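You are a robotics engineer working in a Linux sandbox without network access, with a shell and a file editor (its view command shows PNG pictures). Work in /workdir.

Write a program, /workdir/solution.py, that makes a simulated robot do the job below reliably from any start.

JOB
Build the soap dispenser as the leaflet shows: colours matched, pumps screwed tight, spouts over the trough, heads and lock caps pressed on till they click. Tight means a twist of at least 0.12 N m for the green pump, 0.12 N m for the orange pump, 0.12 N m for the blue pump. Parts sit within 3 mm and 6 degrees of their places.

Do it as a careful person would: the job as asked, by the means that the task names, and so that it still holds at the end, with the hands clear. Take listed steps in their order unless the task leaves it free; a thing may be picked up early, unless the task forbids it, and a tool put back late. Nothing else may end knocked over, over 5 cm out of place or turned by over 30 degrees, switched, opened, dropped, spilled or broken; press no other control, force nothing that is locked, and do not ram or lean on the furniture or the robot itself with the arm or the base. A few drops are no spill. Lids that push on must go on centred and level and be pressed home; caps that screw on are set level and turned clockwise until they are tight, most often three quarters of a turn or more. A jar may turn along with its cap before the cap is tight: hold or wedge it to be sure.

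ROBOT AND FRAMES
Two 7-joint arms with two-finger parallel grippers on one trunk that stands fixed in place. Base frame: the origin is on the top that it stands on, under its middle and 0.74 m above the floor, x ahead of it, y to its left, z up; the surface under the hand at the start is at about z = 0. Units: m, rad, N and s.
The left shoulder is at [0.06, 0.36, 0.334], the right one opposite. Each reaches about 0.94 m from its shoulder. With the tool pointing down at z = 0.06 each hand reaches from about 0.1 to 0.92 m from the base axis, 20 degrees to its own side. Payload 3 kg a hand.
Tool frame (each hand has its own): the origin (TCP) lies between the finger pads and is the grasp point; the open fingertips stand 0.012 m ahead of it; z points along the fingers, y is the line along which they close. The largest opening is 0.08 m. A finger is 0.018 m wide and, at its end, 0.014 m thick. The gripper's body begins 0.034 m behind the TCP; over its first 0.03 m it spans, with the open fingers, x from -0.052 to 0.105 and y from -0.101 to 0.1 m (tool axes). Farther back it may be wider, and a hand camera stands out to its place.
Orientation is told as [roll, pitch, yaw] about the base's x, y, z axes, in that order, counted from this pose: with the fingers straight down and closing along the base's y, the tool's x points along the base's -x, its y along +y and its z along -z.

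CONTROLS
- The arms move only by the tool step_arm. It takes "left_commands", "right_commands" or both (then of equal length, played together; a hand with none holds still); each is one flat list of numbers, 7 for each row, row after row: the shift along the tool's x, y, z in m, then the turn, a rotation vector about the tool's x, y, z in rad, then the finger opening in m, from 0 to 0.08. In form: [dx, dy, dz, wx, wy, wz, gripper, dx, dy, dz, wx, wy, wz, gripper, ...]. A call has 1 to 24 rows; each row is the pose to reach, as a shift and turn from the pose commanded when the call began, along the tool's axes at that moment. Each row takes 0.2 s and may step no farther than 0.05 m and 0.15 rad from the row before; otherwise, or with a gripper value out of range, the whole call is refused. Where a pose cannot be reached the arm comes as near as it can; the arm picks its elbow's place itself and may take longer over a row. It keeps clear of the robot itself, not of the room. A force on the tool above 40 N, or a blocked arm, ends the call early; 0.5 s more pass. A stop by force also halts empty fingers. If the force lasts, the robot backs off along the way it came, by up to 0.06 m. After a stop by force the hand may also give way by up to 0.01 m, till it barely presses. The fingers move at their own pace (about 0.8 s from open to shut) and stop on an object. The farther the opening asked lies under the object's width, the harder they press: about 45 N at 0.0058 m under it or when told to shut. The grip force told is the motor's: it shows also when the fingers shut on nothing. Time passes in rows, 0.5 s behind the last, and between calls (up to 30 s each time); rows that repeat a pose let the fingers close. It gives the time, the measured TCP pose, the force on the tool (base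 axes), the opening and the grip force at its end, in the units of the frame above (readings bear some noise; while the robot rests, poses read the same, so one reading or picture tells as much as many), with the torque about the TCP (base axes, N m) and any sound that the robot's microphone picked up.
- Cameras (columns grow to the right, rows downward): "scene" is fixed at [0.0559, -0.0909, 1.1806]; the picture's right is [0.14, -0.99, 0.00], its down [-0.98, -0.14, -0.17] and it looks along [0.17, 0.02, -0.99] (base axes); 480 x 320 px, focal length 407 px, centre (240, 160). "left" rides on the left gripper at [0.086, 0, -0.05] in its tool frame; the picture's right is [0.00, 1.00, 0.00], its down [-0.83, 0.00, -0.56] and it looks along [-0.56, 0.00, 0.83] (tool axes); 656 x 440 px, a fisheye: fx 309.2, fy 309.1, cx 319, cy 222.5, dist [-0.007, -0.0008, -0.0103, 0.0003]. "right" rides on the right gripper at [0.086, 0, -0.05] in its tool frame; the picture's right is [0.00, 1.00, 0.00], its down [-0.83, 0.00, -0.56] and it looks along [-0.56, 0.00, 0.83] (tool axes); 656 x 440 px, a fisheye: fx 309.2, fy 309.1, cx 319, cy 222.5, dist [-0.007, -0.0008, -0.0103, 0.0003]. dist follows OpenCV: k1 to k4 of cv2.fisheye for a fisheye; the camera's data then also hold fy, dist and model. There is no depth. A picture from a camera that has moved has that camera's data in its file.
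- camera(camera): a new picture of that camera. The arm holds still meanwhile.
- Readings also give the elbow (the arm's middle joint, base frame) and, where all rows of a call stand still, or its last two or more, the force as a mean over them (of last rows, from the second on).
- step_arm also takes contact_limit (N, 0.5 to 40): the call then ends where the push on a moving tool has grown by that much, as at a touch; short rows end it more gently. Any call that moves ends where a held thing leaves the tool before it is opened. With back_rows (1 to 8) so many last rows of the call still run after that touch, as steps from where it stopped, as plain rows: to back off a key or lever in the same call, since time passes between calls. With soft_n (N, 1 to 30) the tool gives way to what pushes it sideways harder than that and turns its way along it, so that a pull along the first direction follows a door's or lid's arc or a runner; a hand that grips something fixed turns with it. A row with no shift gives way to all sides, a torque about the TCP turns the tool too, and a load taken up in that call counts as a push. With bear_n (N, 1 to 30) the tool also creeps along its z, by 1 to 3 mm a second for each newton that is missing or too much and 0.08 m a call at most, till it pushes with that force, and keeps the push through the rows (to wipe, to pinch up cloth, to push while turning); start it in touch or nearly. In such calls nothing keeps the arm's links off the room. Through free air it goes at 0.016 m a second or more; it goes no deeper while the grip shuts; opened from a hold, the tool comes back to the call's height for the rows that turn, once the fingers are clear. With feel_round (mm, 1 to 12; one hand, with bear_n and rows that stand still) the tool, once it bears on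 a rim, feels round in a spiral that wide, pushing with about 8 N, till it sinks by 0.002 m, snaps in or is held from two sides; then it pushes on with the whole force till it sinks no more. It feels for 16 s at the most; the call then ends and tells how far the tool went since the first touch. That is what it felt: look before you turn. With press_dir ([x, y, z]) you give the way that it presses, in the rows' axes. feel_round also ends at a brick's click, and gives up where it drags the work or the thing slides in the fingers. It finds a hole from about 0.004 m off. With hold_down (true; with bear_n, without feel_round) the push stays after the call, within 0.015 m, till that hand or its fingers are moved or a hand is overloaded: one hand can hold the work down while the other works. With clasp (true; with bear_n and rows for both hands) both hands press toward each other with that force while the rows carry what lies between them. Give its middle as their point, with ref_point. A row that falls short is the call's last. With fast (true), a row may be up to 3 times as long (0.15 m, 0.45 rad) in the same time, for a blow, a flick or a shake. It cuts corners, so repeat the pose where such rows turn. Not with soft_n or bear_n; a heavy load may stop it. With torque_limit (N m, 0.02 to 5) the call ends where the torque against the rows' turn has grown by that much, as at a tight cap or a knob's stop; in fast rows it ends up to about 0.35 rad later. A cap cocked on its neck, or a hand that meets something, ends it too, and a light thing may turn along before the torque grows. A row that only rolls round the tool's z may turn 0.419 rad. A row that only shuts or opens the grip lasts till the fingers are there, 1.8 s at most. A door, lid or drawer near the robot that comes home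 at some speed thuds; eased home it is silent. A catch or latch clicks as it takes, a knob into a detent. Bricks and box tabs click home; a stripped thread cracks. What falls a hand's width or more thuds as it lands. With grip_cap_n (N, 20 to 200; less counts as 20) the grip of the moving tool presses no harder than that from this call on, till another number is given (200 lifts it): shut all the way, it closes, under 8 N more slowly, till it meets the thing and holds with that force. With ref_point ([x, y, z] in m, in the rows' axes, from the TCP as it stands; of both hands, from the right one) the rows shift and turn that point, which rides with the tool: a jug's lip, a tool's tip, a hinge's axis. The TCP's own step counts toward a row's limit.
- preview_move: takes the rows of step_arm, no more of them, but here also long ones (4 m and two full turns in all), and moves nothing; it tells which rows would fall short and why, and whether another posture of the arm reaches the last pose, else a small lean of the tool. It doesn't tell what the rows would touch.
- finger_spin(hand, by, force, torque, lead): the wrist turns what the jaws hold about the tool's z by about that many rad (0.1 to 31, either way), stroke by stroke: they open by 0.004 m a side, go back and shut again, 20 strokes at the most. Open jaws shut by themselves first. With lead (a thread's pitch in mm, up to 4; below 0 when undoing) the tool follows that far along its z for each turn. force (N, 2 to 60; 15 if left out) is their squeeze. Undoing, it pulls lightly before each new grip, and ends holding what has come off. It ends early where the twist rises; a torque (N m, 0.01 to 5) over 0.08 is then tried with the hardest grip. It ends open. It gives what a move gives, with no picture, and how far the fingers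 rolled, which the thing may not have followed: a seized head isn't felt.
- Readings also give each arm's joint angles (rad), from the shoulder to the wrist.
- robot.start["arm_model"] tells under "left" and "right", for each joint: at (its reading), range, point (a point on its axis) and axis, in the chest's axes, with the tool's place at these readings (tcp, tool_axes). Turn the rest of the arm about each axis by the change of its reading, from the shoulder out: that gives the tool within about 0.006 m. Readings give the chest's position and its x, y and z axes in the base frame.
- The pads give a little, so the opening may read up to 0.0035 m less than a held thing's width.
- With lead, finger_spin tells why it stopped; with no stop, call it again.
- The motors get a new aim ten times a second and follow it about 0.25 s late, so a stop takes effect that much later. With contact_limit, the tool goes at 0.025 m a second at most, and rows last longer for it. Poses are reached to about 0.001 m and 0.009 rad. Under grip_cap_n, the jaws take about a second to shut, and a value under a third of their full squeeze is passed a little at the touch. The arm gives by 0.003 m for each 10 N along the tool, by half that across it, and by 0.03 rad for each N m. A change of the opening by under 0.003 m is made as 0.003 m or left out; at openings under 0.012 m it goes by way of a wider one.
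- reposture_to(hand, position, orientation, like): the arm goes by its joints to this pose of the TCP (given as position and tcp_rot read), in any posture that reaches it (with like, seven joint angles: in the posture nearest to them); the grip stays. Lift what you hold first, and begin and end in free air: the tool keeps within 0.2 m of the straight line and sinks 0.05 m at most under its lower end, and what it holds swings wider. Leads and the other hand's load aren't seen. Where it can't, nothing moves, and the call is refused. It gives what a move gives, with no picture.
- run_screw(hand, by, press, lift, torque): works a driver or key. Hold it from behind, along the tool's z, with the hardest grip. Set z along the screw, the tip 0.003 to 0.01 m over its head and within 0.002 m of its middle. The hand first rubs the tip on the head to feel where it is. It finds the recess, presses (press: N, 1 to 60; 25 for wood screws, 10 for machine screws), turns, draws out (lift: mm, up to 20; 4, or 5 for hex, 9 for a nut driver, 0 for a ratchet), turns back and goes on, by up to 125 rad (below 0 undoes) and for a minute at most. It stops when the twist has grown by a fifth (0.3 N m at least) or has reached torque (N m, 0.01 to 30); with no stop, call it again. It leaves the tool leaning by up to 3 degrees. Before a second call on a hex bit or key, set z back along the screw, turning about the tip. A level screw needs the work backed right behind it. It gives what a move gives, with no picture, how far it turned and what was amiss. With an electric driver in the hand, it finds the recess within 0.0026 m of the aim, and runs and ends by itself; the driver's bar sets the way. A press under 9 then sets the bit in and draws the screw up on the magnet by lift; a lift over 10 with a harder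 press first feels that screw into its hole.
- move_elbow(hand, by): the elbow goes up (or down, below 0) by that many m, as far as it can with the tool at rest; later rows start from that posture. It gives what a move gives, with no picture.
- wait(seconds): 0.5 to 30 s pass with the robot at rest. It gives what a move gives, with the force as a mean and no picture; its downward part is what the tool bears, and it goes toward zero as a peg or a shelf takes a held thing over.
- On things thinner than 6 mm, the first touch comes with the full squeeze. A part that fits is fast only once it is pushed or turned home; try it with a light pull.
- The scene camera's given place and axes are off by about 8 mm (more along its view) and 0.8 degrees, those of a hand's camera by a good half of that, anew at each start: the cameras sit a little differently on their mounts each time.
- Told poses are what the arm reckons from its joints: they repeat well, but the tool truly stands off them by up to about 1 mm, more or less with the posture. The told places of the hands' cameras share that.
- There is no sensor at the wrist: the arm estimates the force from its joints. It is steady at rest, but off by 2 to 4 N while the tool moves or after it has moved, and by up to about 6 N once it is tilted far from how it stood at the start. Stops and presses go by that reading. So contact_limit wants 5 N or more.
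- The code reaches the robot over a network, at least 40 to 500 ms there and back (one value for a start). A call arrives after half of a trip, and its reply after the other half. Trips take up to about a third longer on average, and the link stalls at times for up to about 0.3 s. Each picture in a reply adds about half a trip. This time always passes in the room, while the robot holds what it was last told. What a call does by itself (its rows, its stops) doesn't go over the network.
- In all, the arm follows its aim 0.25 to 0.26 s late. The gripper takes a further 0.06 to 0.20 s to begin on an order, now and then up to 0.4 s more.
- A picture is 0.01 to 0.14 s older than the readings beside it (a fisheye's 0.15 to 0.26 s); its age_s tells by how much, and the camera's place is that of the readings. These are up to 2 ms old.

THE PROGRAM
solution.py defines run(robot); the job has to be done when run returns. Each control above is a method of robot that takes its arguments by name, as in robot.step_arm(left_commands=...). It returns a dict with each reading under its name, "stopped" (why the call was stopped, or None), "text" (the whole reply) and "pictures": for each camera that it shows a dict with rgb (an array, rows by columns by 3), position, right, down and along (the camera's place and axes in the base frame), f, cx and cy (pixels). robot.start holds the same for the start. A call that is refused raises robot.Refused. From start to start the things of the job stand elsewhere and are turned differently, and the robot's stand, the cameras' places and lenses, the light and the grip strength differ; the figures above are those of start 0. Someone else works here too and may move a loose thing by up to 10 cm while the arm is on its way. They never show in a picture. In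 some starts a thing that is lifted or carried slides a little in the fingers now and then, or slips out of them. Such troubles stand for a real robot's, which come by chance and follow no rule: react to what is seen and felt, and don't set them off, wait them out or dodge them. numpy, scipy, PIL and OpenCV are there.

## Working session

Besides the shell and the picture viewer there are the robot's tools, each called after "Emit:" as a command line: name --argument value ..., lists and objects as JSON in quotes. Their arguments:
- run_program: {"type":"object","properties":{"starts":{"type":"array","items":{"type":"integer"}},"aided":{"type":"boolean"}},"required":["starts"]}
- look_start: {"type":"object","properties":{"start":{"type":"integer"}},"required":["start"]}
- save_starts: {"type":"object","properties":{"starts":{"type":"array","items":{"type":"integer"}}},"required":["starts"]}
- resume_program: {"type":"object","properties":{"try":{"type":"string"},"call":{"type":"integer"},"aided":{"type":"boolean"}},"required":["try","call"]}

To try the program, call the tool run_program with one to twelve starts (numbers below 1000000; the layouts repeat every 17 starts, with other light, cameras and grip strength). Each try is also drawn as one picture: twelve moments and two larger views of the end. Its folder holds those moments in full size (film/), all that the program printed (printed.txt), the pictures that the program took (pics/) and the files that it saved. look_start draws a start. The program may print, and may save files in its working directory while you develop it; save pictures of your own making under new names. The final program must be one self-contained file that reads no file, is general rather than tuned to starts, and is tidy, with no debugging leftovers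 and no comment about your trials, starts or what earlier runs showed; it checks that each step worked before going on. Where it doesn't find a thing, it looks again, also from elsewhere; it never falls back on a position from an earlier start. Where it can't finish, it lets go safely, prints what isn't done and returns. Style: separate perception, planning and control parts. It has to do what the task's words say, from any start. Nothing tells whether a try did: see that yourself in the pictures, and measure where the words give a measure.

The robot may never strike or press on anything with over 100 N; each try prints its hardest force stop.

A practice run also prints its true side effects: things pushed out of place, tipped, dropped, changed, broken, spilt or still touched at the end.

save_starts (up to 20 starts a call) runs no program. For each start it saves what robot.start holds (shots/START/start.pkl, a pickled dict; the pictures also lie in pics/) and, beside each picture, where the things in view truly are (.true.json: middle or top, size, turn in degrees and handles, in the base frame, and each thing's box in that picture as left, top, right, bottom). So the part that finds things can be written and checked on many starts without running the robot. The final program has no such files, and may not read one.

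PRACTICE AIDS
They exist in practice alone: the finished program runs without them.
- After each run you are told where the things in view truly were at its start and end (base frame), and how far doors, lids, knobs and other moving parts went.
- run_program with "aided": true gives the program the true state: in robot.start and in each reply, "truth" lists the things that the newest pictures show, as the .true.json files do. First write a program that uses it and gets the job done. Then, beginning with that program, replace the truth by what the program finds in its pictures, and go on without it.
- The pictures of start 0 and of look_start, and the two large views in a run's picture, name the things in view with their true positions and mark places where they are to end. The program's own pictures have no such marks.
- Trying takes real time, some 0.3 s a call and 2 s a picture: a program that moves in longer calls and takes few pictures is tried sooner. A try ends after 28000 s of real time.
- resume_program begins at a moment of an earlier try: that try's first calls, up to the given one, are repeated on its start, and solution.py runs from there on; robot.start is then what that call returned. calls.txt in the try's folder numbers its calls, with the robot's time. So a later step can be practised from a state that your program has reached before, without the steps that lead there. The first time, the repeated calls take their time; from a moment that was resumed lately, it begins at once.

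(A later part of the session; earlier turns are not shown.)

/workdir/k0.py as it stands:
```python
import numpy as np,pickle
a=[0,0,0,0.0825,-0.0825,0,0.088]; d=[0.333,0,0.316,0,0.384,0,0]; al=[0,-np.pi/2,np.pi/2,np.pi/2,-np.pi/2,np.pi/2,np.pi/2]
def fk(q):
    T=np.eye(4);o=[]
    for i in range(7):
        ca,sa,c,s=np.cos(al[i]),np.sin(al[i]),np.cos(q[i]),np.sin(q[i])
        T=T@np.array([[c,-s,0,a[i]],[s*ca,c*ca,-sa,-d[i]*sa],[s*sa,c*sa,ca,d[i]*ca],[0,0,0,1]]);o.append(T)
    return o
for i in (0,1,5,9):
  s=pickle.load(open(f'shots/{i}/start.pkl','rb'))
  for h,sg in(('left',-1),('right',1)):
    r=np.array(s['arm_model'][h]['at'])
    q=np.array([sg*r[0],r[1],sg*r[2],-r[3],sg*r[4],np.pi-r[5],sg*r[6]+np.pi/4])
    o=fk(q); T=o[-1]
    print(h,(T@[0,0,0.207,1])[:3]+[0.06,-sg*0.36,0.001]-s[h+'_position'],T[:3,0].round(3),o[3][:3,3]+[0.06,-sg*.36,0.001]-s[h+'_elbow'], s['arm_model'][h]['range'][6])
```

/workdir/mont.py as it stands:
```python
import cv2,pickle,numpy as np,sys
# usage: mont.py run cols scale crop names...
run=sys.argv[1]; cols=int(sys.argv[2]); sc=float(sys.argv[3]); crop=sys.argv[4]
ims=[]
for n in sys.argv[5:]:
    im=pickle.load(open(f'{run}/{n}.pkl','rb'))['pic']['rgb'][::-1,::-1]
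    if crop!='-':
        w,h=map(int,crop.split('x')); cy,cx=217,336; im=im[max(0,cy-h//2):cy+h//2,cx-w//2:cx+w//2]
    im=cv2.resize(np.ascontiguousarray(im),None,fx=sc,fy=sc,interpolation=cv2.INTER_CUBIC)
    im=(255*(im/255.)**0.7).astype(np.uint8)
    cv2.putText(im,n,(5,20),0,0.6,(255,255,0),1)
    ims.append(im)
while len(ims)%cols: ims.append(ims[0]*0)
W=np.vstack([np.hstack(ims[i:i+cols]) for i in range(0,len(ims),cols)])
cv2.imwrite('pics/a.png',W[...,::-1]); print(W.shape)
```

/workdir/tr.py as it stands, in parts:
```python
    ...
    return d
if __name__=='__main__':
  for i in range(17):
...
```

Emit:
run_program --starts '[0,2,3,4,5,6,7,9,10,11,12,13]' --aided true

```text
start 0: the program ran to its end; ended at 22 s after 19 calls; force stops 0; side effects: none; picture: runs/007_start0/film.png
truly, at the start (base frame, m): dispenser stand middle [0.287, -0.115, 0.054], turned -98.0 degrees; green square bottle middle [0.342, 0.374, 0.051], turned -97.0 degrees; green name plate middle [0.235, 0.123, 0.022], turned -103.0 degrees; orange square bottle middle [0.157, 0.097, 0.051], turned 57.0 degrees; orange name plate middle [0.251, 0.191, 0.022], turned -103.0 degrees; blue square bottle middle [0.544, 0.278, 0.051], turned 27.0 degrees; blue name plate middle [0.267, 0.259, 0.022], turned -103.0 degrees; lock bar middle [0.42, -0.141, 0.015], turned -87.0 degrees; drip trough middle [0.419, 0.169, 0.009], turned -95.0 degrees; green pump middle [0.377, -0.501, 0.076], turned -84.0 degrees; green pump head middle [0.209, -0.626, 0.01], turned -15.0 degrees; orange pump middle [0.362, -0.362, 0.076], turned -84.0 degrees; orange pump head middle [0.466, -0.326, 0.01], turned 48.0 degrees; blue pump middle [0.369, -0.431, 0.076], turned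 -84.0 degrees; blue pump head middle [0.193, -0.505, 0.009], turned -110.0 degrees; lock cap middle [0.261, 0.046, 0.01], turned 110.0 degrees
truly, at the end (base frame, m): dispenser stand middle [0.287, -0.115, 0.054], turned -98.0 degrees; green square bottle middle [0.342, 0.374, 0.051], turned -97.0 degrees; green name plate middle [0.235, 0.123, 0.022], turned -103.0 degrees; orange square bottle middle [0.157, 0.097, 0.051], turned 57.0 degrees; orange name plate middle [0.251, 0.191, 0.022], turned -103.0 degrees; blue square bottle middle [0.544, 0.278, 0.051], turned 27.0 degrees; blue name plate middle [0.267, 0.259, 0.022], turned -103.0 degrees; lock bar middle [0.42, -0.141, 0.015], turned -87.0 degrees; drip trough middle [0.419, 0.169, 0.009], turned -95.0 degrees; green pump middle [0.377, -0.501, 0.076], turned -84.0 degrees; green pump head middle [0.209, -0.626, 0.01], turned -15.0 degrees; orange pump middle [0.362, -0.362, 0.076], turned -84.0 degrees; orange pump head middle [0.466, -0.326, 0.01], turned 48.0 degrees; blue pump middle [0.369, -0.431, 0.076], turned -84.0 degrees; blue pump head middle [0.193, -0.505, 0.009], turned -110.0 degrees; lock cap middle [0.261, 0.046, 0.01], turned 110.0 degrees

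start 2: the program ran to its end; ended at 23 s after 19 calls; force stops 0; side effects: none; picture: runs/007_start2/film.png
truly, at the start (base frame, m): dispenser stand middle [0.318, -0.077, 0.054], turned -96.0 degrees; green square bottle middle [0.096, 0.217, 0.051], turned 135.0 degrees; green name plate middle [0.239, 0.191, 0.022], turned -85.0 degrees; orange square bottle middle [0.391, 0.297, 0.051], turned -91.0 degrees; orange name plate middle [0.233, 0.261, 0.022], turned -85.0 degrees; blue square bottle middle [0.44, 0.411, 0.051], turned 47.0 degrees; blue name plate middle [0.227, 0.331, 0.022], turned -85.0 degrees; lock bar middle [0.453, -0.013, 0.015], turned -98.0 degrees; drip trough middle [0.318, 0.19, 0.009], turned -95.0 degrees; green pump middle [0.351, -0.428, 0.076], turned -94.0 degrees; green pump head middle [0.239, -0.399, 0.01], turned 174.0 degrees; orange pump middle [0.36, -0.288, 0.076], turned -94.0 degrees; orange pump head middle [0.216, -0.201, 0.01], turned -178.0 degrees; blue pump middle [0.356, -0.358, 0.076], turned -94.0 degrees; blue pump head middle [0.475, -0.247, 0.01], turned 147.0 degrees; lock cap middle [0.128, 0.147, 0.01], turned -175.0 degrees
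truly, at the end (base frame, m): dispenser stand middle [0.318, -0.077, 0.054], turned -96.0 degrees; green square bottle middle [0.096, 0.217, 0.051], turned 135.0 degrees; green name plate middle [0.239, 0.191, 0.022], turned -85.0 degrees; orange square bottle middle [0.391, 0.297, 0.051], turned -91.0 degrees; orange name plate middle [0.233, 0.261, 0.022], turned -85.0 degrees; blue square bottle middle [0.44, 0.411, 0.051], turned 47.0 degrees; blue name plate middle [0.227, 0.331, 0.022], turned -85.0 degrees; lock bar middle [0.453, -0.013, 0.015], turned -98.0 degrees; drip trough middle [0.318, 0.19, 0.009], turned -95.0 degrees; green pump middle [0.351, -0.428, 0.076], turned -94.0 degrees; green pump head middle [0.239, -0.399, 0.01], turned 174.0 degrees; orange pump middle [0.36, -0.288, 0.076], turned -94.0 degrees; orange pump head middle [0.216, -0.201, 0.01], turned -178.0 degrees; blue pump middle [0.356, -0.358, 0.076], turned -94.0 degrees; blue pump head middle [0.475, -0.247, 0.01], turned 147.0 degrees; lock cap middle [0.128, 0.147, 0.01], turned -175.0 degrees

start 3: the program ran to its end; ended at 27 s after 19 calls; force stops 0; side effects: none; picture: runs/007_start3/film.png
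truly, at the start (base frame, m): dispenser stand middle [0.282, -0.279, 0.054], turned -93.0 degrees; green square bottle middle [0.531, 0.056, 0.051], turned -139.0 degrees; green name plate middle [0.115, -0.149, 0.022], turned -93.0 degrees; orange square bottle middle [0.361, -0.09, 0.051], turned 174.0 degrees; orange name plate middle [0.118, -0.079, 0.022], turned -93.0 degrees; blue square bottle middle [0.358, 0.2, 0.051], turned -36.0 degrees; blue name plate middle [0.122, -0.009, 0.022], turned -93.0 degrees; lock bar middle [0.441, -0.24, 0.015], turned -93.0 degrees; drip trough middle [0.273, -0.006, 0.009], turned -86.0 degrees; green pump middle [0.413, -0.576, 0.076], turned -88.0 degrees; green pump head middle [0.154, -0.658, 0.01], turned 154.0 degrees; orange pump middle [0.408, -0.437, 0.076], turned -88.0 degrees; orange pump head middle [0.188, -0.58, 0.01], turned 87.0 degrees; blue pump middle [0.411, -0.507, 0.076], turned -88.0 degrees; blue pump head middle [0.139, -0.465, 0.01], turned -23.0 degrees; lock cap middle [0.337, 0.01, 0.01], turned 163.0 degrees
truly, at the end (base frame, m): dispenser stand middle [0.282, -0.279, 0.054], turned -93.0 degrees; green square bottle middle [0.531, 0.056, 0.051], turned -139.0 degrees; green name plate middle [0.115, -0.149, 0.022], turned -93.0 degrees; orange square bottle middle [0.361, -0.09, 0.051], turned 174.0 degrees; orange name plate middle [0.118, -0.079, 0.022], turned -93.0 degrees; blue square bottle middle [0.358, 0.2, 0.051], turned -36.0 degrees; blue name plate middle [0.122, -0.009, 0.022], turned -93.0 degrees; lock bar middle [0.441, -0.24, 0.015], turned -93.0 degrees; drip trough middle [0.273, -0.006, 0.009], turned -86.0 degrees; green pump middle [0.413, -0.576, 0.076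], turned -88.0 degrees; green pump head middle [0.154, -0.658, 0.01], turned 154.0 degrees; orange pump middle [0.408, -0.437, 0.076], turned -88.0 degrees; orange pump head middle [0.188, -0.58, 0.01], turned 87.0 degrees; blue pump middle [0.411, -0.507, 0.076], turned -88.0 degrees; blue pump head middle [0.139, -0.465, 0.01], turned -23.0 degrees; lock cap middle [0.337, 0.01, 0.01], turned 163.0 degrees

start 4: the program ran to its end; ended at 23 s after 19 calls; force stops 0; side effects: none; picture: runs/007_start4/film.png
truly, at the start (base frame, m): dispenser stand middle [0.333, -0.12, 0.054], turned 87.0 degrees; green square bottle middle [0.441, 0.12, 0.051], turned -21.0 degrees; green name plate middle [0.279, 0.116, 0.022], turned -71.0 degrees; orange square bottle middle [0.152, -0.136, 0.051], turned -18.0 degrees; orange name plate middle [0.256, 0.182, 0.022], turned -71.0 degrees; blue square bottle middle [0.17, -0.013, 0.051], turned -176.0 degrees; blue name plate middle [0.233, 0.248, 0.022], turned -71.0 degrees; lock bar middle [0.476, -0.129, 0.015], turned -95.0 degrees; drip trough middle [0.368, 0.199, 0.009], turned -86.0 degrees; green pump middle [0.42, -0.498, 0.076], turned -128.0 degrees; green pump head middle [0.231, -0.307, 0.01], turned -102.0 degrees; orange pump middle [0.506, -0.387, 0.076], turned -128.0 degrees; orange pump head middle [0.283, -0.596, 0.01], turned 100.0 degrees; blue pump middle [0.463, -0.443, 0.076], turned -128.0 degrees; blue pump head middle [0.417, -0.637, 0.01], turned 106.0 degrees; lock cap middle [0.131, -0.243, 0.01], turned -62.0 degrees
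truly, at the end (base frame, m): dispenser stand middle [0.333, -0.12, 0.054], turned 87.0 degrees; green square bottle middle [0.441, 0.12, 0.051], turned -21.0 degrees; green name plate middle [0.279, 0.116, 0.022], turned -71.0 degrees; orange square bottle middle [0.152, -0.136, 0.051], turned -18.0 degrees; orange name plate middle [0.256, 0.182, 0.022], turned -71.0 degrees; blue square bottle middle [0.17, -0.013, 0.051], turned -176.0 degrees; blue name plate middle [0.233, 0.248, 0.022], turned -71.0 degrees; lock bar middle [0.476, -0.129, 0.015], turned -95.0 degrees; drip trough middle [0.368, 0.199, 0.009], turned -86.0 degrees; green pump middle [0.42, -0.498, 0.076], turned -128.0 degrees; green pump head middle [0.231, -0.307, 0.01], turned -102.0 degrees; orange pump middle [0.506, -0.387, 0.076], turned -128.0 degrees; orange pump head middle [0.283, -0.596, 0.01], turned 100.0 degrees; blue pump middle [0.463, -0.443, 0.076], turned -128.0 degrees; blue pump head middle [0.417, -0.637, 0.01], turned 106.0 degrees; lock cap middle [0.131, -0.243, 0.01], turned -62.0 degrees

start 5: the program ran to its end; ended at 27 s after 19 calls; force stops 0; side effects: none; picture: runs/007_start5/film.png
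truly, at the start (base frame, m): dispenser stand middle [0.204, -0.088, 0.054], turned -61.0 degrees; green square bottle middle [0.391, 0.218, 0.051], turned 84.0 degrees; green name plate middle [0.21, 0.159, 0.022], turned -91.0 degrees; orange square bottle middle [0.348, 0.117, 0.051], turned 59.0 degrees; orange name plate middle [0.21, 0.229, 0.022], turned -91.0 degrees; blue square bottle middle [0.511, 0.249, 0.051], turned 176.0 degrees; blue name plate middle [0.211, 0.299, 0.022], turned -91.0 degrees; lock bar middle [0.427, -0.059, 0.015], turned -72.0 degrees; drip trough middle [0.275, 0.33, 0.009], turned -92.0 degrees; green pump middle [0.384, -0.428, 0.076], turned -84.0 degrees; green pump head middle [0.228, -0.413, 0.018], turned 7.0 degrees; orange pump middle [0.369, -0.289, 0.076], turned -84.0 degrees; orange pump head middle [0.377, -0.51, 0.01], turned 82.0 degrees; blue pump middle [0.376, -0.359, 0.076], turned -84.0 degrees; blue pump head middle [0.487, -0.315, 0.01], turned -133.0 degrees; lock cap middle [0.16, 0.088, 0.01], turned -108.0 degrees
truly, at the end (base frame, m): dispenser stand middle [0.204, -0.088, 0.054], turned -61.0 degrees; green square bottle middle [0.391, 0.218, 0.051], turned 84.0 degrees; green name plate middle [0.21, 0.159, 0.022], turned -91.0 degrees; orange square bottle middle [0.348, 0.117, 0.051], turned 59.0 degrees; orange name plate middle [0.21, 0.229, 0.022], turned -91.0 degrees; blue square bottle middle [0.511, 0.249, 0.051], turned 176.0 degrees; blue name plate middle [0.211, 0.299, 0.022], turned -91.0 degrees; lock bar middle [0.427, -0.059, 0.015], turned -72.0 degrees; drip trough middle [0.275, 0.33, 0.009], turned -92.0 degrees; green pump middle [0.384, -0.428, 0.076], turned -84.0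 degrees; green pump head middle [0.228, -0.413, 0.018], turned 7.0 degrees; orange pump middle [0.369, -0.289, 0.076], turned -84.0 degrees; orange pump head middle [0.377, -0.51, 0.01], turned 82.0 degrees; blue pump middle [0.376, -0.359, 0.076], turned -84.0 degrees; blue pump head middle [0.487, -0.315, 0.01], turned -133.0 degrees; lock cap middle [0.16, 0.088, 0.01], turned -108.0 degrees

start 6: the program ran to its end; ended at 23 s after 19 calls; force stops 0; side effects: none; picture: runs/007_start6/film.png
truly, at the start (base frame, m): dispenser stand middle [0.324, 0.302, 0.054], turned -96.0 degrees; green square bottle middle [0.262, 0.508, 0.051], turned -171.0 degrees; green name plate middle [0.233, 0.627, 0.022], turned -93.0 degrees; orange square bottle middle [0.377, 0.571, 0.051], turned 98.0 degrees; orange name plate middle [0.236, 0.697, 0.022], turned -93.0 degrees; blue square bottle middle [0.445, 0.621, 0.051], turned -174.0 degrees; blue name plate middle [0.239, 0.766, 0.022], turned -93.0 degrees; lock bar middle [0.477, 0.299, 0.015], turned -93.0 degrees; drip trough middle [0.315, 0.659, 0.009], turned -88.0 degrees; green pump middle [0.385, -0.038, 0.076], turned -83.0 degrees; green pump head middle [0.563, 0.035, 0.01], turned -71.0 degrees; orange pump middle [0.369, 0.101, 0.076], turned -83.0 degrees; blue pump middle [0.377, 0.032, 0.076], turned -83.0 degrees; blue pump head middle [0.256, -0.104, 0.01], turned -76.0 degrees; lock cap middle [0.436, 0.491, 0.01], turned -122.0 degrees; lock cap middle [0.116, 0.469, 0.01], turned 32.0 degrees
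truly, at the end (base frame, m): dispenser stand middle [0.324, 0.302, 0.054], turned -96.0 degrees; green square bottle middle [0.262, 0.508, 0.051], turned -171.0 degrees; green name plate middle [0.233, 0.627, 0.022], turned -93.0 degrees; orange square bottle middle [0.377, 0.571, 0.051], turned 98.0 degrees; orange name plate middle [0.236, 0.697, 0.022], turned -93.0 degrees; blue square bottle middle [0.445, 0.621, 0.051], turned -174.0 degrees; blue name plate middle [0.239, 0.766, 0.022], turned -93.0 degrees; lock bar middle [0.477, 0.299, 0.015], turned -93.0 degrees; drip trough middle [0.315, 0.659, 0.009], turned -88.0 degrees; green pump middle [0.385, -0.038, 0.076], turned -83.0 degrees; green pump head middle [0.563, 0.035, 0.01], turned -71.0 degrees; orange pump middle [0.369, 0.101, 0.076], turned -83.0 degrees; orange pump head middle [0.13, 0.064, 0.01], turned 45.0 degrees; blue pump middle [0.377, 0.032, 0.076], turned -83.0 degrees; blue pump head middle [0.256, -0.104, 0.01], turned -76.0 degrees; lock cap middle [0.436, 0.491, 0.01], turned -122.0 degrees

start 7: the program ran to its end; ended at 24 s after 19 calls; force stops 0; side effects: none; picture: runs/007_start7/film.png
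truly, at the start (base frame, m): dispenser stand middle [0.287, -0.059, 0.054], turned -83.0 degrees; green square bottle middle [0.421, 0.222, 0.051], turned -165.0 degrees; green name plate middle [0.285, 0.132, 0.022], turned -100.0 degrees; orange square bottle middle [0.424, 0.108, 0.051], turned -32.0 degrees; orange name plate middle [0.296, 0.201, 0.022], turned -100.0 degrees; blue square bottle middle [0.022, 0.102, 0.051], turned -167.0 degrees; blue name plate middle [0.308, 0.27, 0.022], turned -100.0 degrees; lock bar middle [0.415, -0.134, 0.015], turned -90.0 degrees; drip trough middle [0.117, 0.024, 0.009], turned 75.0 degrees; green pump middle [0.437, -0.493, 0.076], turned -91.0 degrees; green pump head middle [0.177, -0.121, 0.01], turned 173.0 degrees; orange pump middle [0.44, -0.353, 0.076], turned -91.0 degrees; orange pump head middle [0.085, -0.166, 0.01], turned -132.0 degrees; blue pump middle [0.438, -0.423, 0.076], turned -91.0 degrees; blue pump head middle [0.269, -0.591, 0.01], turned -145.0 degrees; lock cap middle [0.362, -0.283, 0.01], turned 172.0 degrees
truly, at the end (base frame, m): dispenser stand middle [0.287, -0.059, 0.054], turned -83.0 degrees; green square bottle middle [0.421, 0.222, 0.051], turned -165.0 degrees; green name plate middle [0.285, 0.132, 0.022], turned -100.0 degrees; orange square bottle middle [0.424, 0.108, 0.051], turned -32.0 degrees; orange name plate middle [0.296, 0.201, 0.022], turned -100.0 degrees; blue square bottle middle [0.022, 0.102, 0.051], turned -167.0 degrees; blue name plate middle [0.308, 0.27, 0.022], turned -100.0 degrees; lock bar middle [0.415, -0.134, 0.015], turned -90.0 degrees; drip trough middle [0.117, 0.024, 0.009], turned 75.0 degrees; green pump middle [0.437, -0.493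, 0.076], turned -91.0 degrees; green pump head middle [0.177, -0.121, 0.01], turned 173.0 degrees; orange pump middle [0.44, -0.353, 0.076], turned -91.0 degrees; orange pump head middle [0.085, -0.166, 0.01], turned -132.0 degrees; blue pump middle [0.438, -0.423, 0.076], turned -91.0 degrees; blue pump head middle [0.269, -0.591, 0.01], turned -145.0 degrees; lock cap middle [0.362, -0.283, 0.01], turned 172.0 degrees

start 9: the program ran to its end; ended at 31 s after 19 calls; force stops 0; side effects: none; picture: runs/007_start9/film.png
truly, at the start (base frame, m): dispenser stand middle [0.327, 0.226, 0.054], turned -93.0 degrees; green square bottle middle [0.559, 0.633, 0.051], turned 45.0 degrees; green name plate middle [0.206, 0.404, 0.022], turned -84.0 degrees; orange square bottle middle [0.175, 0.225, 0.051], turned 139.0 degrees; orange name plate middle [0.199, 0.474, 0.022], turned -84.0 degrees; blue square bottle middle [0.443, 0.627, 0.051], turned 27.0 degrees; blue name plate middle [0.192, 0.543, 0.022], turned -84.0 degrees; lock bar middle [0.455, 0.248, 0.015], turned -86.0 degrees; drip trough middle [0.324, 0.587, 0.009], turned 103.0 degrees; green pump middle [0.373, -0.169, 0.076], turned -85.0 degrees; green pump head middle [0.196, -0.093, 0.01], turned 134.0 degrees; orange pump middle [0.361, -0.029, 0.076], turned -85.0 degrees; orange pump head middle [0.455, 0.006, 0.01], turned -28.0 degrees; blue pump middle [0.367, -0.099, 0.076], turned -85.0 degrees; blue pump head middle [0.151, 0.099, 0.01], turned -49.0 degrees; lock cap middle [0.168, 0.61, 0.01], turned 133.0 degrees
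truly, at the end (base frame, m): dispenser stand middle [0.327, 0.226, 0.054], turned -93.0 degrees; green square bottle middle [0.559, 0.633, 0.051], turned 45.0 degrees; green name plate middle [0.206, 0.404, 0.022], turned -84.0 degrees; orange square bottle middle [0.175, 0.225, 0.051], turned 139.0 degrees; orange name plate middle [0.199, 0.474, 0.022], turned -84.0 degrees; blue square bottle middle [0.443, 0.627, 0.051], turned 27.0 degrees; blue name plate middle [0.192, 0.543, 0.022], turned -84.0 degrees; lock bar middle [0.455, 0.248, 0.015], turned -86.0 degrees; drip trough middle [0.324, 0.587, 0.009], turned 103.0 degrees; green pump middle [0.373, -0.169, 0.076], turned -85.0 degrees; green pump head middle [0.196, -0.093, 0.01], turned 134.0 degrees; orange pump middle [0.361, -0.029, 0.076], turned -85.0 degrees; orange pump head middle [0.455, 0.006, 0.01], turned -28.0 degrees; blue pump middle [0.367, -0.099, 0.076], turned -85.0 degrees; blue pump head middle [0.151, 0.099, 0.01], turned -49.0 degrees; lock cap middle [0.168, 0.61, 0.01], turned 133.0 degrees

start 10: the program ran to its end; ended at 25 s after 19 calls; force stops 0; side effects: none; picture: runs/007_start10/film.png
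truly, at the start (base frame, m): dispenser stand middle [0.318, -0.13, 0.054], turned -93.0 degrees; green square bottle middle [0.399, 0.172, 0.051], turned -15.0 degrees; green name plate middle [0.191, 0.104, 0.022], turned -57.0 degrees; orange square bottle middle [0.42, 0.087, 0.051], turned 73.0 degrees; orange name plate middle [0.152, 0.163, 0.022], turned -57.0 degrees; blue square bottle middle [0.158, -0.057, 0.051], turned -91.0 degrees; blue name plate middle [0.114, 0.221, 0.022], turned -57.0 degrees; lock bar middle [0.461, -0.153, 0.015], turned -98.0 degrees; drip trough middle [0.299, 0.139, 0.009], turned -64.0 degrees; green pump middle [0.35, -0.568, 0.076], turned -96.0 degrees; green pump head middle [0.191, -0.393, 0.01], turned -51.0 degrees; orange pump middle [0.364, -0.429, 0.076], turned -96.0 degrees; orange pump head middle [0.175, -0.249, 0.01], turned -87.0 degrees; blue pump middle [0.357, -0.499, 0.076], turned -96.0 degrees; blue pump head middle [0.354, -0.332, 0.01], turned -31.0 degrees; lock cap middle [0.242, -0.32, 0.01], turned -107.0 degrees
truly, at the end (base frame, m): dispenser stand middle [0.318, -0.13, 0.054], turned -93.0 degrees; green square bottle middle [0.399, 0.172, 0.051], turned -15.0 degrees; green name plate middle [0.191, 0.104, 0.022], turned -57.0 degrees; orange square bottle middle [0.42, 0.087, 0.051], turned 73.0 degrees; orange name plate middle [0.152, 0.163, 0.022], turned -57.0 degrees; blue square bottle middle [0.158, -0.057, 0.051], turned -91.0 degrees; blue name plate middle [0.114, 0.221, 0.022], turned -57.0 degrees; lock bar middle [0.461, -0.153, 0.015], turned -98.0 degrees; drip trough middle [0.299, 0.139, 0.009], turned -64.0 degrees; green pump middle [0.35, -0.568, 0.076], turned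 -96.0 degrees; green pump head middle [0.191, -0.393, 0.01], turned -51.0 degrees; orange pump middle [0.364, -0.429, 0.076], turned -96.0 degrees; orange pump head middle [0.175, -0.249, 0.01], turned -87.0 degrees; blue pump middle [0.357, -0.499, 0.076], turned -96.0 degrees; blue pump head middle [0.354, -0.332, 0.01], turned -31.0 degrees; lock cap middle [0.242, -0.32, 0.01], turned -107.0 degrees

start 11: the program ran to its end; ended at 22 s after 19 calls; force stops 0; side effects: none; picture: runs/007_start11/film.png
truly, at the start (base frame, m): dispenser stand middle [0.335, -0.043, 0.054], turned -90.0 degrees; green square bottle middle [0.438, 0.453, 0.051], turned -146.0 degrees; green name plate middle [0.205, 0.188, 0.022], turned -100.0 degrees; orange square bottle middle [0.341, 0.188, 0.051], turned -162.0 degrees; orange name plate middle [0.217, 0.257, 0.022], turned -100.0 degrees; blue square bottle middle [0.424, 0.139, 0.051], turned -164.0 degrees; blue name plate middle [0.229, 0.326, 0.022], turned -100.0 degrees; lock bar middle [0.459, -0.055, 0.015], turned -87.0 degrees; drip trough middle [0.127, 0.101, 0.009], turned 90.0 degrees; green pump middle [0.379, -0.442, 0.076], turned -113.0 degrees; green pump head middle [0.124, -0.164, 0.01], turned -82.0 degrees; orange pump middle [0.432, -0.313, 0.076], turned -113.0 degrees; orange pump head middle [0.233, -0.364, 0.008], turned -137.0 degrees; blue pump middle [0.406, -0.378, 0.076], turned -113.0 degrees; blue pump head middle [0.195, -0.26, 0.01], turned 10.0 degrees; lock cap middle [0.195, -0.037, 0.01], turned -126.0 degrees
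truly, at the end (base frame, m): dispenser stand middle [0.335, -0.043, 0.054], turned -90.0 degrees; green square bottle middle [0.438, 0.453, 0.051], turned -146.0 degrees; green name plate middle [0.205, 0.188, 0.022], turned -100.0 degrees; orange square bottle middle [0.341, 0.188, 0.051], turned -162.0 degrees; orange name plate middle [0.217, 0.257, 0.022], turned -100.0 degrees; blue square bottle middle [0.424, 0.139, 0.051], turned -164.0 degrees; blue name plate middle [0.229, 0.326, 0.022], turned -100.0 degrees; lock bar middle [0.459, -0.055, 0.015], turned -87.0 degrees; drip trough middle [0.127, 0.101, 0.009], turned 90.0 degrees; green pump middle [0.379, -0.442, 0.076], turned -113.0 degrees; green pump head middle [0.124, -0.164, 0.01], turned -82.0 degrees; orange pump middle [0.432, -0.313, 0.076], turned -113.0 degrees; orange pump head middle [0.233, -0.364, 0.008], turned -137.0 degrees; blue pump middle [0.406, -0.378, 0.076], turned -113.0 degrees; blue pump head middle [0.195, -0.26, 0.01], turned 10.0 degrees; lock cap middle [0.195, -0.037, 0.01], turned -126.0 degrees

start 12: the program ran to its end; ended at 32 s after 19 calls; force stops 0; side effects: none; picture: runs/007_start12/film.png
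truly, at the start (base frame, m): dispenser stand middle [0.28, -0.239, 0.054], turned -85.0 degrees; green square bottle middle [0.254, -0.053, 0.051], turned 15.0 degrees; green name plate middle [0.083, -0.098, 0.022], turned -99.0 degrees; orange square bottle middle [0.395, 0.16, 0.051], turned -103.0 degrees; orange name plate middle [0.093, -0.029, 0.022], turned -99.0 degrees; blue square bottle middle [0.302, 0.187, 0.051], turned -36.0 degrees; blue name plate middle [0.104, 0.04, 0.022], turned -99.0 degrees; lock bar middle [0.424, -0.221, 0.015], turned -95.0 degrees; drip trough middle [0.486, 0.036, 0.009], turned -101.0 degrees; green pump middle [0.369, -0.576, 0.076], turned -94.0 degrees; green pump head middle [0.128, -0.19, 0.01], turned 173.0 degrees; orange pump middle [0.378, -0.436, 0.076], turned -94.0 degrees; orange pump head middle [0.476, -0.511, 0.01], turned 141.0 degrees; blue pump middle [0.374, -0.506, 0.076], turned -94.0 degrees; blue pump head middle [0.361, -0.707, 0.01], turned -172.0 degrees; lock cap middle [0.461, -0.381, 0.01], turned -127.0 degrees
truly, at the end (base frame, m): dispenser stand middle [0.28, -0.239, 0.054], turned -85.0 degrees; green square bottle middle [0.254, -0.053, 0.051], turned 15.0 degrees; green name plate middle [0.083, -0.098, 0.022], turned -99.0 degrees; orange square bottle middle [0.395, 0.16, 0.051], turned -103.0 degrees; orange name plate middle [0.093, -0.029, 0.022], turned -99.0 degrees; blue square bottle middle [0.302, 0.187, 0.051], turned -36.0 degrees; blue name plate middle [0.104, 0.04, 0.022], turned -99.0 degrees; lock bar middle [0.424, -0.221, 0.015], turned -95.0 degrees; drip trough middle [0.486, 0.036, 0.009], turned -101.0 degrees; green pump middle [0.369, -0.576,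 0.076], turned -94.0 degrees; green pump head middle [0.128, -0.19, 0.01], turned 173.0 degrees; orange pump middle [0.378, -0.436, 0.076], turned -94.0 degrees; orange pump head middle [0.476, -0.511, 0.01], turned 141.0 degrees; blue pump middle [0.374, -0.506, 0.076], turned -94.0 degrees; blue pump head middle [0.361, -0.707, 0.01], turned -172.0 degrees; lock cap middle [0.461, -0.381, 0.01], turned -127.0 degrees

start 13: the program ran to its end; ended at 30 s after 19 calls; force stops 0; side effects: none; picture: runs/007_start13/film.png
truly, at the start (base frame, m): dispenser stand middle [0.294, 0.168, 0.054], turned -88.0 degrees; green square bottle middle [0.447, 0.514, 0.051], turned 83.0 degrees; green name plate middle [0.218, 0.394, 0.022], turned -92.0 degrees; orange square bottle middle [0.382, 0.438, 0.051], turned 113.0 degrees; orange name plate middle [0.221, 0.464, 0.022], turned -92.0 degrees; blue name plate middle [0.223, 0.534, 0.022], turned -92.0 degrees; lock bar middle [0.456, 0.213, 0.015], turned -96.0 degrees; drip trough middle [0.334, 0.648, 0.009], turned 88.0 degrees; green pump middle [0.359, -0.242, 0.076], turned -87.0 degrees; green pump head middle [0.481, -0.156, 0.01], turned 10.0 degrees; orange pump middle [0.351, -0.102, 0.076], turned -87.0 degrees; orange pump head middle [0.323, -0.323, 0.01], turned 78.0 degrees; blue pump middle [0.355, -0.172, 0.076], turned -87.0 degrees; blue pump head middle [0.167, -0.014, 0.01], turned 135.0 degrees; lock cap middle [0.185, 0.208, 0.01], turned -41.0 degrees; lock cap middle [0.068, 0.061, 0.01], turned 171.0 degrees
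truly, at the end (base frame, m): dispenser stand middle [0.294, 0.168, 0.054], turned -88.0 degrees; green square bottle middle [0.447, 0.514, 0.051], turned 83.0 degrees; green name plate middle [0.218, 0.394, 0.022], turned -92.0 degrees; orange square bottle middle [0.382, 0.438, 0.051], turned 113.0 degrees; orange name plate middle [0.221, 0.464, 0.022], turned -92.0 degrees; blue square bottle middle [0.108, 0.54, 0.051], turned -24.0 degrees; blue name plate middle [0.223, 0.534, 0.022], turned -92.0 degrees; lock bar middle [0.456, 0.213, 0.015], turned -96.0 degrees; drip trough middle [0.334, 0.648, 0.009], turned 88.0 degrees; green pump middle [0.359, -0.242, 0.076], turned -87.0 degrees; green pump head middle [0.481, -0.156, 0.01], turned 10.0 degrees; orange pump middle [0.351, -0.102, 0.076], turned -87.0 degrees; orange pump head middle [0.323, -0.323, 0.01], turned 78.0 degrees; blue pump middle [0.355, -0.172, 0.076], turned -87.0 degrees; blue pump head middle [0.167, -0.014, 0.01], turned 135.0 degrees; lock cap middle [0.185, 0.208, 0.01], turned -41.0 degrees
```

Emit:
run_program --starts '[14,15,16]' --aided true

```text
start 14: the program ran to its end; ended at 24 s after 19 calls; force stops 0; side effects: none; picture: runs/008_start14/film.png
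truly, at the start (base frame, m): dispenser stand middle [0.309, 0.141, 0.054], turned -93.0 degrees; green square bottle middle [0.441, 0.486, 0.051], turned -52.0 degrees; green name plate middle [0.209, 0.395, 0.022], turned -96.0 degrees; orange square bottle middle [0.145, 0.208, 0.051], turned 110.0 degrees; orange name plate middle [0.216, 0.465, 0.022], turned -96.0 degrees; blue square bottle middle [0.514, 0.568, 0.051], turned -119.0 degrees; blue name plate middle [0.223, 0.534, 0.022], turned -96.0 degrees; lock bar middle [0.435, 0.157, 0.015], turned -94.0 degrees; drip trough middle [0.391, 0.35, 0.009], turned -5.0 degrees; green pump middle [0.395, -0.213, 0.076], turned -90.0 degrees; green pump head middle [0.489, -0.184, 0.01], turned -179.0 degrees; orange pump middle [0.394, -0.073, 0.076], turned -90.0 degrees; orange pump head middle [0.2, -0.068, 0.01], turned -78.0 degrees; blue pump middle [0.394, -0.143, 0.076], turned -90.0 degrees; blue pump head middle [0.178, 0.103, 0.01], turned 138.0 degrees; lock cap middle [0.322, -0.12, 0.01], turned 110.0 degrees
truly, at the end (base frame, m): dispenser stand middle [0.309, 0.141, 0.054], turned -93.0 degrees; green square bottle middle [0.441, 0.486, 0.051], turned -52.0 degrees; green name plate middle [0.209, 0.395, 0.022], turned -96.0 degrees; orange square bottle middle [0.145, 0.208, 0.051], turned 110.0 degrees; orange name plate middle [0.216, 0.465, 0.022], turned -96.0 degrees; blue square bottle middle [0.514, 0.568, 0.051], turned -119.0 degrees; blue name plate middle [0.223, 0.534, 0.022], turned -96.0 degrees; lock bar middle [0.435, 0.157, 0.015], turned -94.0 degrees; drip trough middle [0.391, 0.35, 0.009], turned -5.0 degrees; green pump middle [0.395, -0.213, 0.076], turned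 -90.0 degrees; green pump head middle [0.489, -0.184, 0.01], turned -179.0 degrees; orange pump middle [0.394, -0.073, 0.076], turned -90.0 degrees; orange pump head middle [0.2, -0.068, 0.01], turned -78.0 degrees; blue pump middle [0.394, -0.143, 0.076], turned -90.0 degrees; blue pump head middle [0.178, 0.103, 0.01], turned 138.0 degrees; lock cap middle [0.322, -0.12, 0.01], turned 110.0 degrees

start 15: the program ran to its end; ended at 26 s after 19 calls; force stops 0; side effects: none; picture: runs/008_start15/film.png
truly, at the start (base frame, m): dispenser stand middle [0.305, -0.179, 0.054], turned -101.0 degrees; green square bottle middle [0.12, 0.196, 0.051], turned 162.0 degrees; green name plate middle [0.233, 0.09, 0.022], turned -91.0 degrees; orange square bottle middle [0.463, 0.204, 0.051], turned -127.0 degrees; orange name plate middle [0.235, 0.16, 0.022], turned -91.0 degrees; blue square bottle middle [0.413, 0.286, 0.051], turned -70.0 degrees; blue name plate middle [0.236, 0.23, 0.022], turned -91.0 degrees; lock bar middle [0.467, -0.083, 0.015], turned -89.0 degrees; drip trough middle [0.312, 0.134, 0.009], turned 99.0 degrees; green pump middle [0.356, -0.555, 0.076], turned -94.0 degrees; orange pump middle [0.365, -0.415, 0.076], turned -94.0 degrees; orange pump head middle [0.493, -0.312, 0.01], turned -134.0 degrees; blue pump middle [0.36, -0.485, 0.076], turned -94.0 degrees; blue pump head middle [0.099, -0.117, 0.01], turned -46.0 degrees; lock cap middle [0.225, -0.006, 0.01], turned -63.0 degrees; lock cap middle [0.111, -0.012, 0.01], turned -137.0 degrees
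truly, at the end (base frame, m): dispenser stand middle [0.305, -0.179, 0.054], turned -101.0 degrees; green square bottle middle [0.12, 0.196, 0.051], turned 162.0 degrees; green name plate middle [0.233, 0.09, 0.022], turned -91.0 degrees; orange square bottle middle [0.463, 0.204, 0.051], turned -127.0 degrees; orange name plate middle [0.235, 0.16, 0.022], turned -91.0 degrees; blue square bottle middle [0.413, 0.286, 0.051], turned -70.0 degrees; blue name plate middle [0.236, 0.23, 0.022], turned -91.0 degrees; lock bar middle [0.467, -0.083, 0.015], turned -89.0 degrees; drip trough middle [0.312, 0.134, 0.009], turned 99.0 degrees; green pump middle [0.356, -0.555, 0.076], turned -94.0 degrees; green pump head middle [0.12, -0.497, 0.01], turned 19.0 degrees; orange pump middle [0.365, -0.415, 0.076], turned -94.0 degrees; orange pump head middle [0.493, -0.312, 0.01], turned -134.0 degrees; blue pump middle [0.36, -0.485, 0.076], turned -94.0 degrees; blue pump head middle [0.099, -0.117, 0.01], turned -46.0 degrees; lock cap middle [0.225, -0.006, 0.01], turned -63.0 degrees

start 16: the program ran to its end; ended at 25 s after 19 calls; force stops 0; side effects: none; picture: runs/008_start16/film.png
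truly, at the start (base frame, m): dispenser stand middle [0.33, 0.25, 0.054], turned -95.0 degrees; green square bottle middle [0.295, 0.683, 0.051], turned 65.0 degrees; green name plate middle [0.096, 0.497, 0.022], turned -122.0 degrees; orange square bottle middle [0.403, 0.635, 0.051], turned 99.0 degrees; orange name plate middle [0.134, 0.556, 0.022], turned -122.0 degrees; blue square bottle middle [0.576, 0.564, 0.051], turned -42.0 degrees; blue name plate middle [0.171, 0.615, 0.022], turned -122.0 degrees; lock bar middle [0.457, 0.247, 0.015], turned -93.0 degrees; drip trough middle [0.41, 0.494, 0.009], turned -59.0 degrees; green pump middle [0.349, -0.083, 0.076], turned -94.0 degrees; green pump head middle [0.49, -0.009, 0.01], turned -157.0 degrees; orange pump middle [0.359, 0.056, 0.076], turned -94.0 degrees; orange pump head middle [0.157, 0.122, 0.01], turned -25.0 degrees; blue pump middle [0.354, -0.013, 0.076], turned -94.0 degrees; blue pump head middle [0.173, 0.262, 0.01], turned -160.0 degrees; lock cap middle [0.113, 0.218, 0.01], turned 2.0 degrees
truly, at the end (base frame, m): dispenser stand middle [0.33, 0.25, 0.054], turned -95.0 degrees; green square bottle middle [0.295, 0.683, 0.051], turned 65.0 degrees; green name plate middle [0.096, 0.497, 0.022], turned -122.0 degrees; orange square bottle middle [0.403, 0.635, 0.051], turned 99.0 degrees; orange name plate middle [0.134, 0.556, 0.022], turned -122.0 degrees; blue square bottle middle [0.576, 0.564, 0.051], turned -42.0 degrees; blue name plate middle [0.171, 0.615, 0.022], turned -122.0 degrees; lock bar middle [0.457, 0.247, 0.015], turned -93.0 degrees; drip trough middle [0.41, 0.494, 0.009], turned -59.0 degrees; green pump middle [0.349, -0.083, 0.076], turned -94.0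 degrees; green pump head middle [0.49, -0.009, 0.01], turned -157.0 degrees; orange pump middle [0.359, 0.056, 0.076], turned -94.0 degrees; orange pump head middle [0.157, 0.122, 0.01], turned -25.0 degrees; blue pump middle [0.354, -0.013, 0.076], turned -94.0 degrees; blue pump head middle [0.173, 0.262, 0.01], turned -160.0 degrees; lock cap middle [0.113, 0.218, 0.01], turned 2.0 degrees
```

```bash
cd /workdir
cat > ortho.py <<'E'
import cv2,pickle,numpy as np,glob,sys
def proj(p,P):
    d=P-p['position']; x=d@p['right']; y=d@p['down']; z=d@p['along']
    r=np.hypot(x,y)+1e-12; th=np.arctan2(r,z); k=p['dist']; t2=th*th
    td=th*(1+t2*(k[0]+t2*(k[1]+t2*(k[2]+t2*k[3]))))
    return p['f']*td*x/r+p['cx'],p['fy']*td*y/r+p['cy'],th
def rundir(i): return glob.glob(f'runs/00[678]_start{i}')[0]
def ortho(i,res=0.0028):
    xs=np.arange(0.85,-0.15,-res); ys=np.arange(0.95,-0.85,-res)
    X,Y=np.meshgrid(xs,ys,indexing='ij'); P=np.stack([X,Y,0*X+0.01],-1)
    best=np.full(X.shape,9.); out=np.zeros(X.shape+(3,),np.uint8)
    for n in('left0','right0','left2'):
        p=pickle.load(open(f'{rundir(i)}/{n}.pkl','rb'))['pic']
        u,v,th=proj(p,P); im=cv2.remap(p['rgb'],u.astype('f'),v.astype('f'),1)
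        c=np.abs(Y-p['position'][1])+(0.08 if n=='left2' else 0)+9*((v<0)|(v>439)|(th>1.03))
        m=c<best; out[m]=im[m]; best[m]=c[m]
    for y in np.arange(-0.8,0.9,0.2): cv2.putText(out,f'{y:.1f}',(int((0.95-y)/res),out.shape[0]-3),0,0.35,(255,255,0))
    for x in np.arange(0,0.9,0.2): cv2.putText(out,f'{x:.1f}',(0,int((0.85-x)/res)),0,0.35,(255,255,0))
    cv2.putText(out,str(i),(25,22),0,0.8,(255,0,0),2)
    return out
if __name__=='__main__':
    ims=[ortho(int(i)) for i in sys.argv[1:]]
    while len(ims)%3: ims.append(ims[0]*0)
    W=np.vstack([np.hstack(ims[i:i+3]) for i in range(0,len(ims),3)])
    cv2.imwrite('pics/a.png',W[...,::-1]);print(W.shape)
E
python3 ortho.py 0 3 4 5 6 7 9 10 12 13 15 16
```

```text
(1432, 1929, 3)
```

View /workdir/pics/a.png

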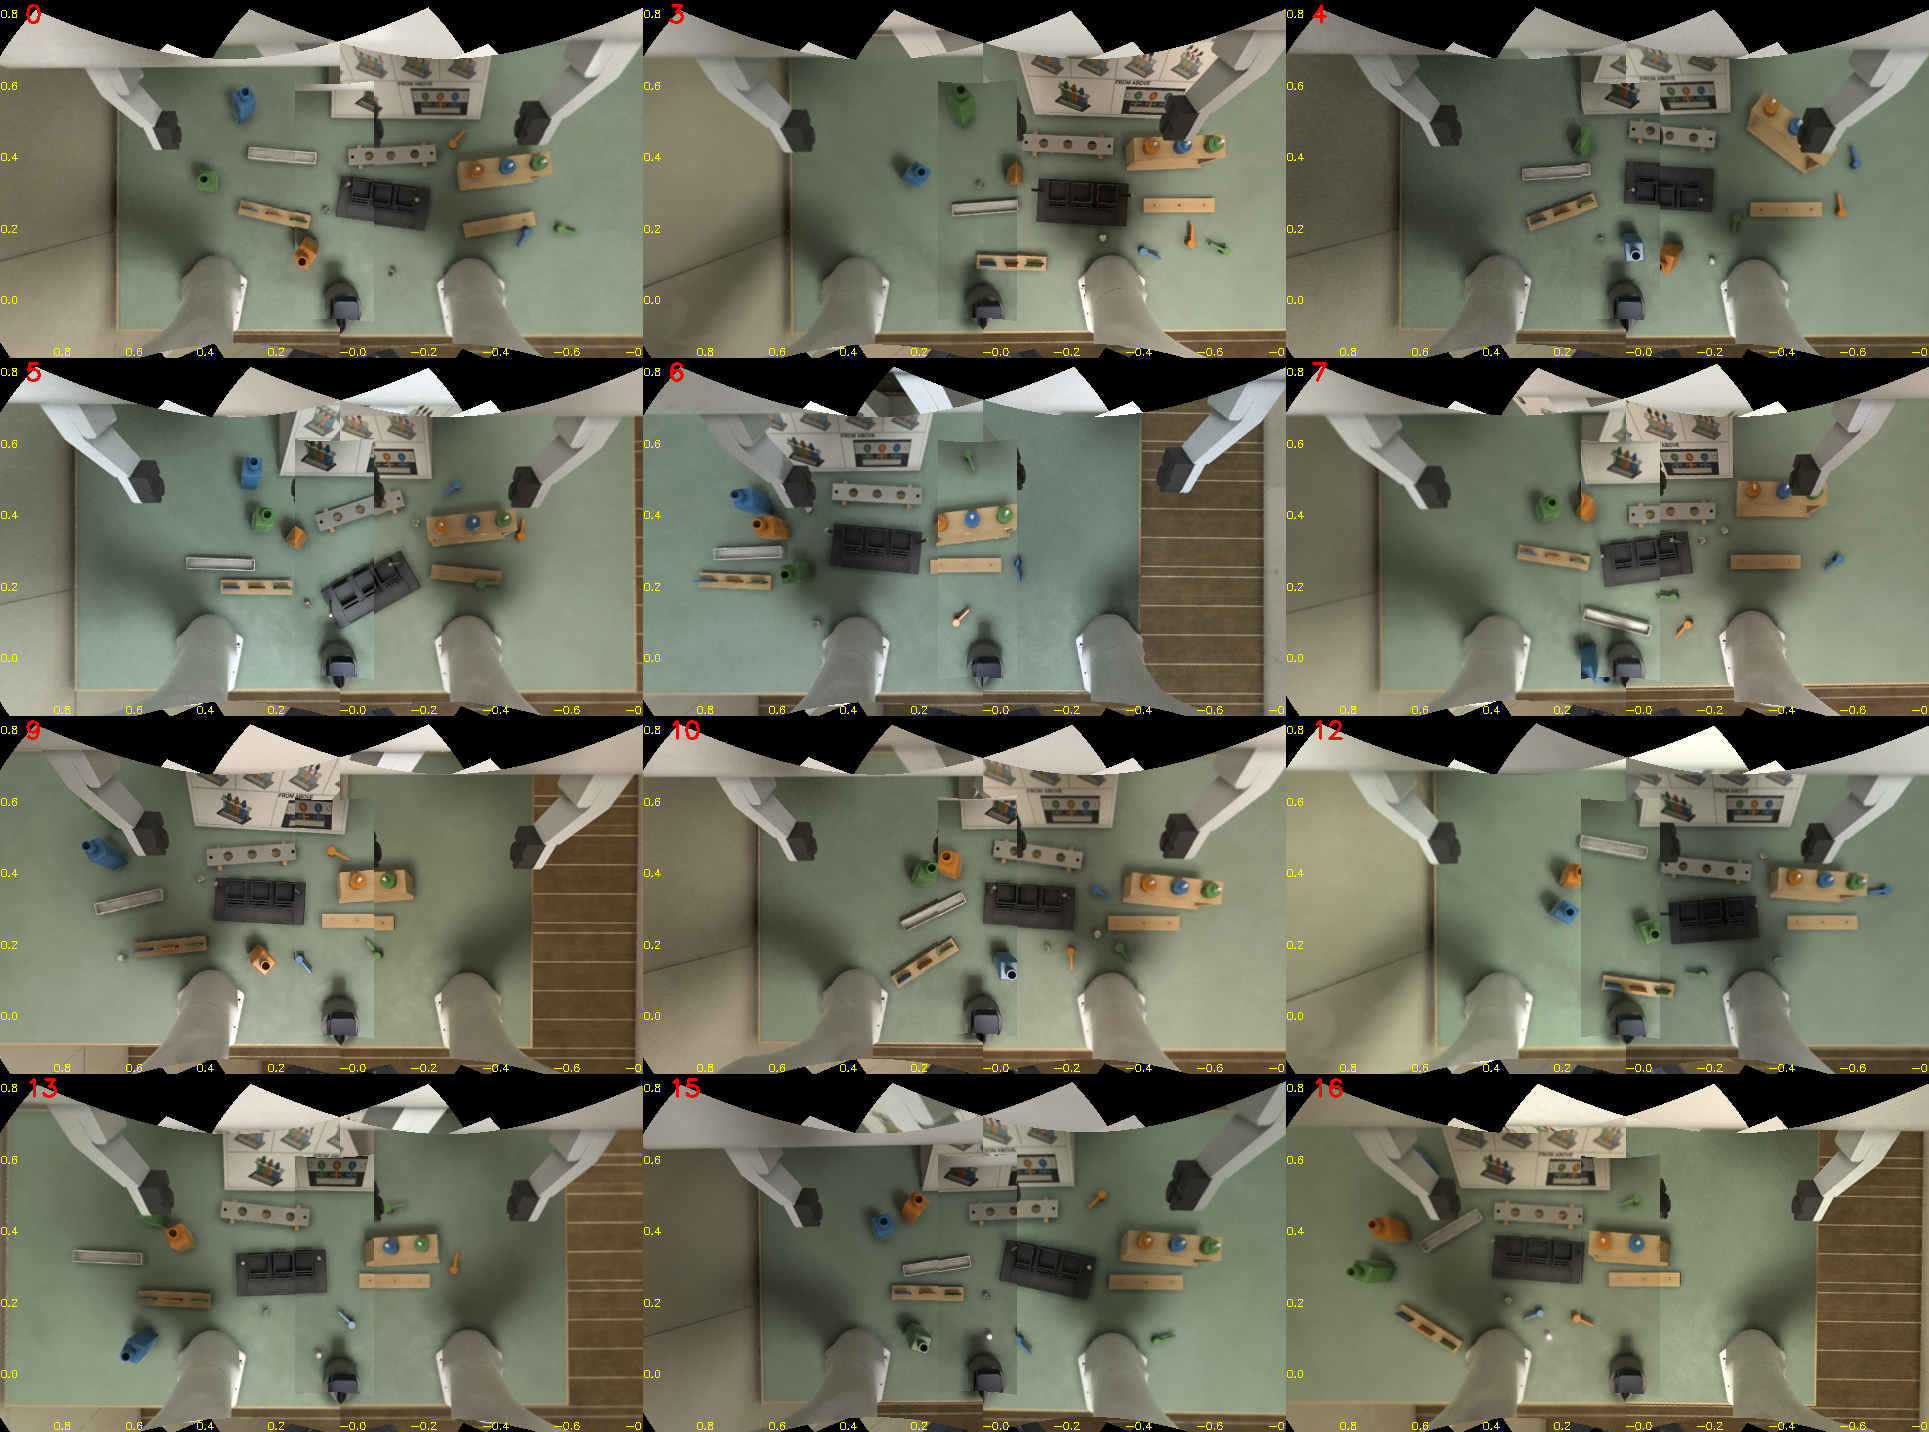

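```bash
cd /workdir
cat > m1.py <<'E'
import cv2,pickle,numpy as np,sys
from ortho import proj
def ld(n,run='runs/004_start0'): return pickle.load(open(f'{run}/{n}.pkl','rb'))
def plane(p,o,ex,ey,xr,yr,res,gam=0.5):
    xs=np.arange(xr[0],xr[1],res); ys=np.arange(yr[1],yr[0],-res)
    X,Y=np.meshgrid(xs,ys); P=o+X[...,None]*ex+Y[...,None]*ey
    u,v,th=proj(p,P); im=cv2.remap(p['rgb'],u.astype('f'),v.astype('f'),cv2.INTER_CUBIC)
    im=(255*(im/255.)**gam).astype(np.uint8)
    for x in np.arange(np.ceil(xr[0]*100),xr[1]*100):
        c=int((x/100-xr[0])/res); cv2.line(im,(c,0),(c,8),(255,0,0)); cv2.putText(im,str(int(x)),(c-5,20),0,0.35,(255,0,0))
    for y in np.arange(np.ceil(yr[0]*100),yr[1]*100):
        c=int((yr[1]-y/100)/res); cv2.line(im,(0,c),(8,c),(255,0,0)); cv2.putText(im,str(int(y)),(10,c+4),0,0.35,(255,0,0))
    return im
if __name__=='__main__':
    a=np.radians(-98); ex=np.array([np.cos(a),np.sin(a),0]); ey=np.array([-ex[1],ex[0],0]); o=np.array([0.287,-0.115,0.006])
    ims=[plane(ld(n)['pic'],o,ex,ey,(-0.135,0.135),(-0.07,0.075),0.0003) for n in('s9','s5','s0','s6')]
    cv2.imwrite('pics/a.png',np.vstack([np.hstack(ims[:2]),np.hstack(ims[2:])])[...,::-1])
E
python3 m1.py
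```

```text
(no output)
```

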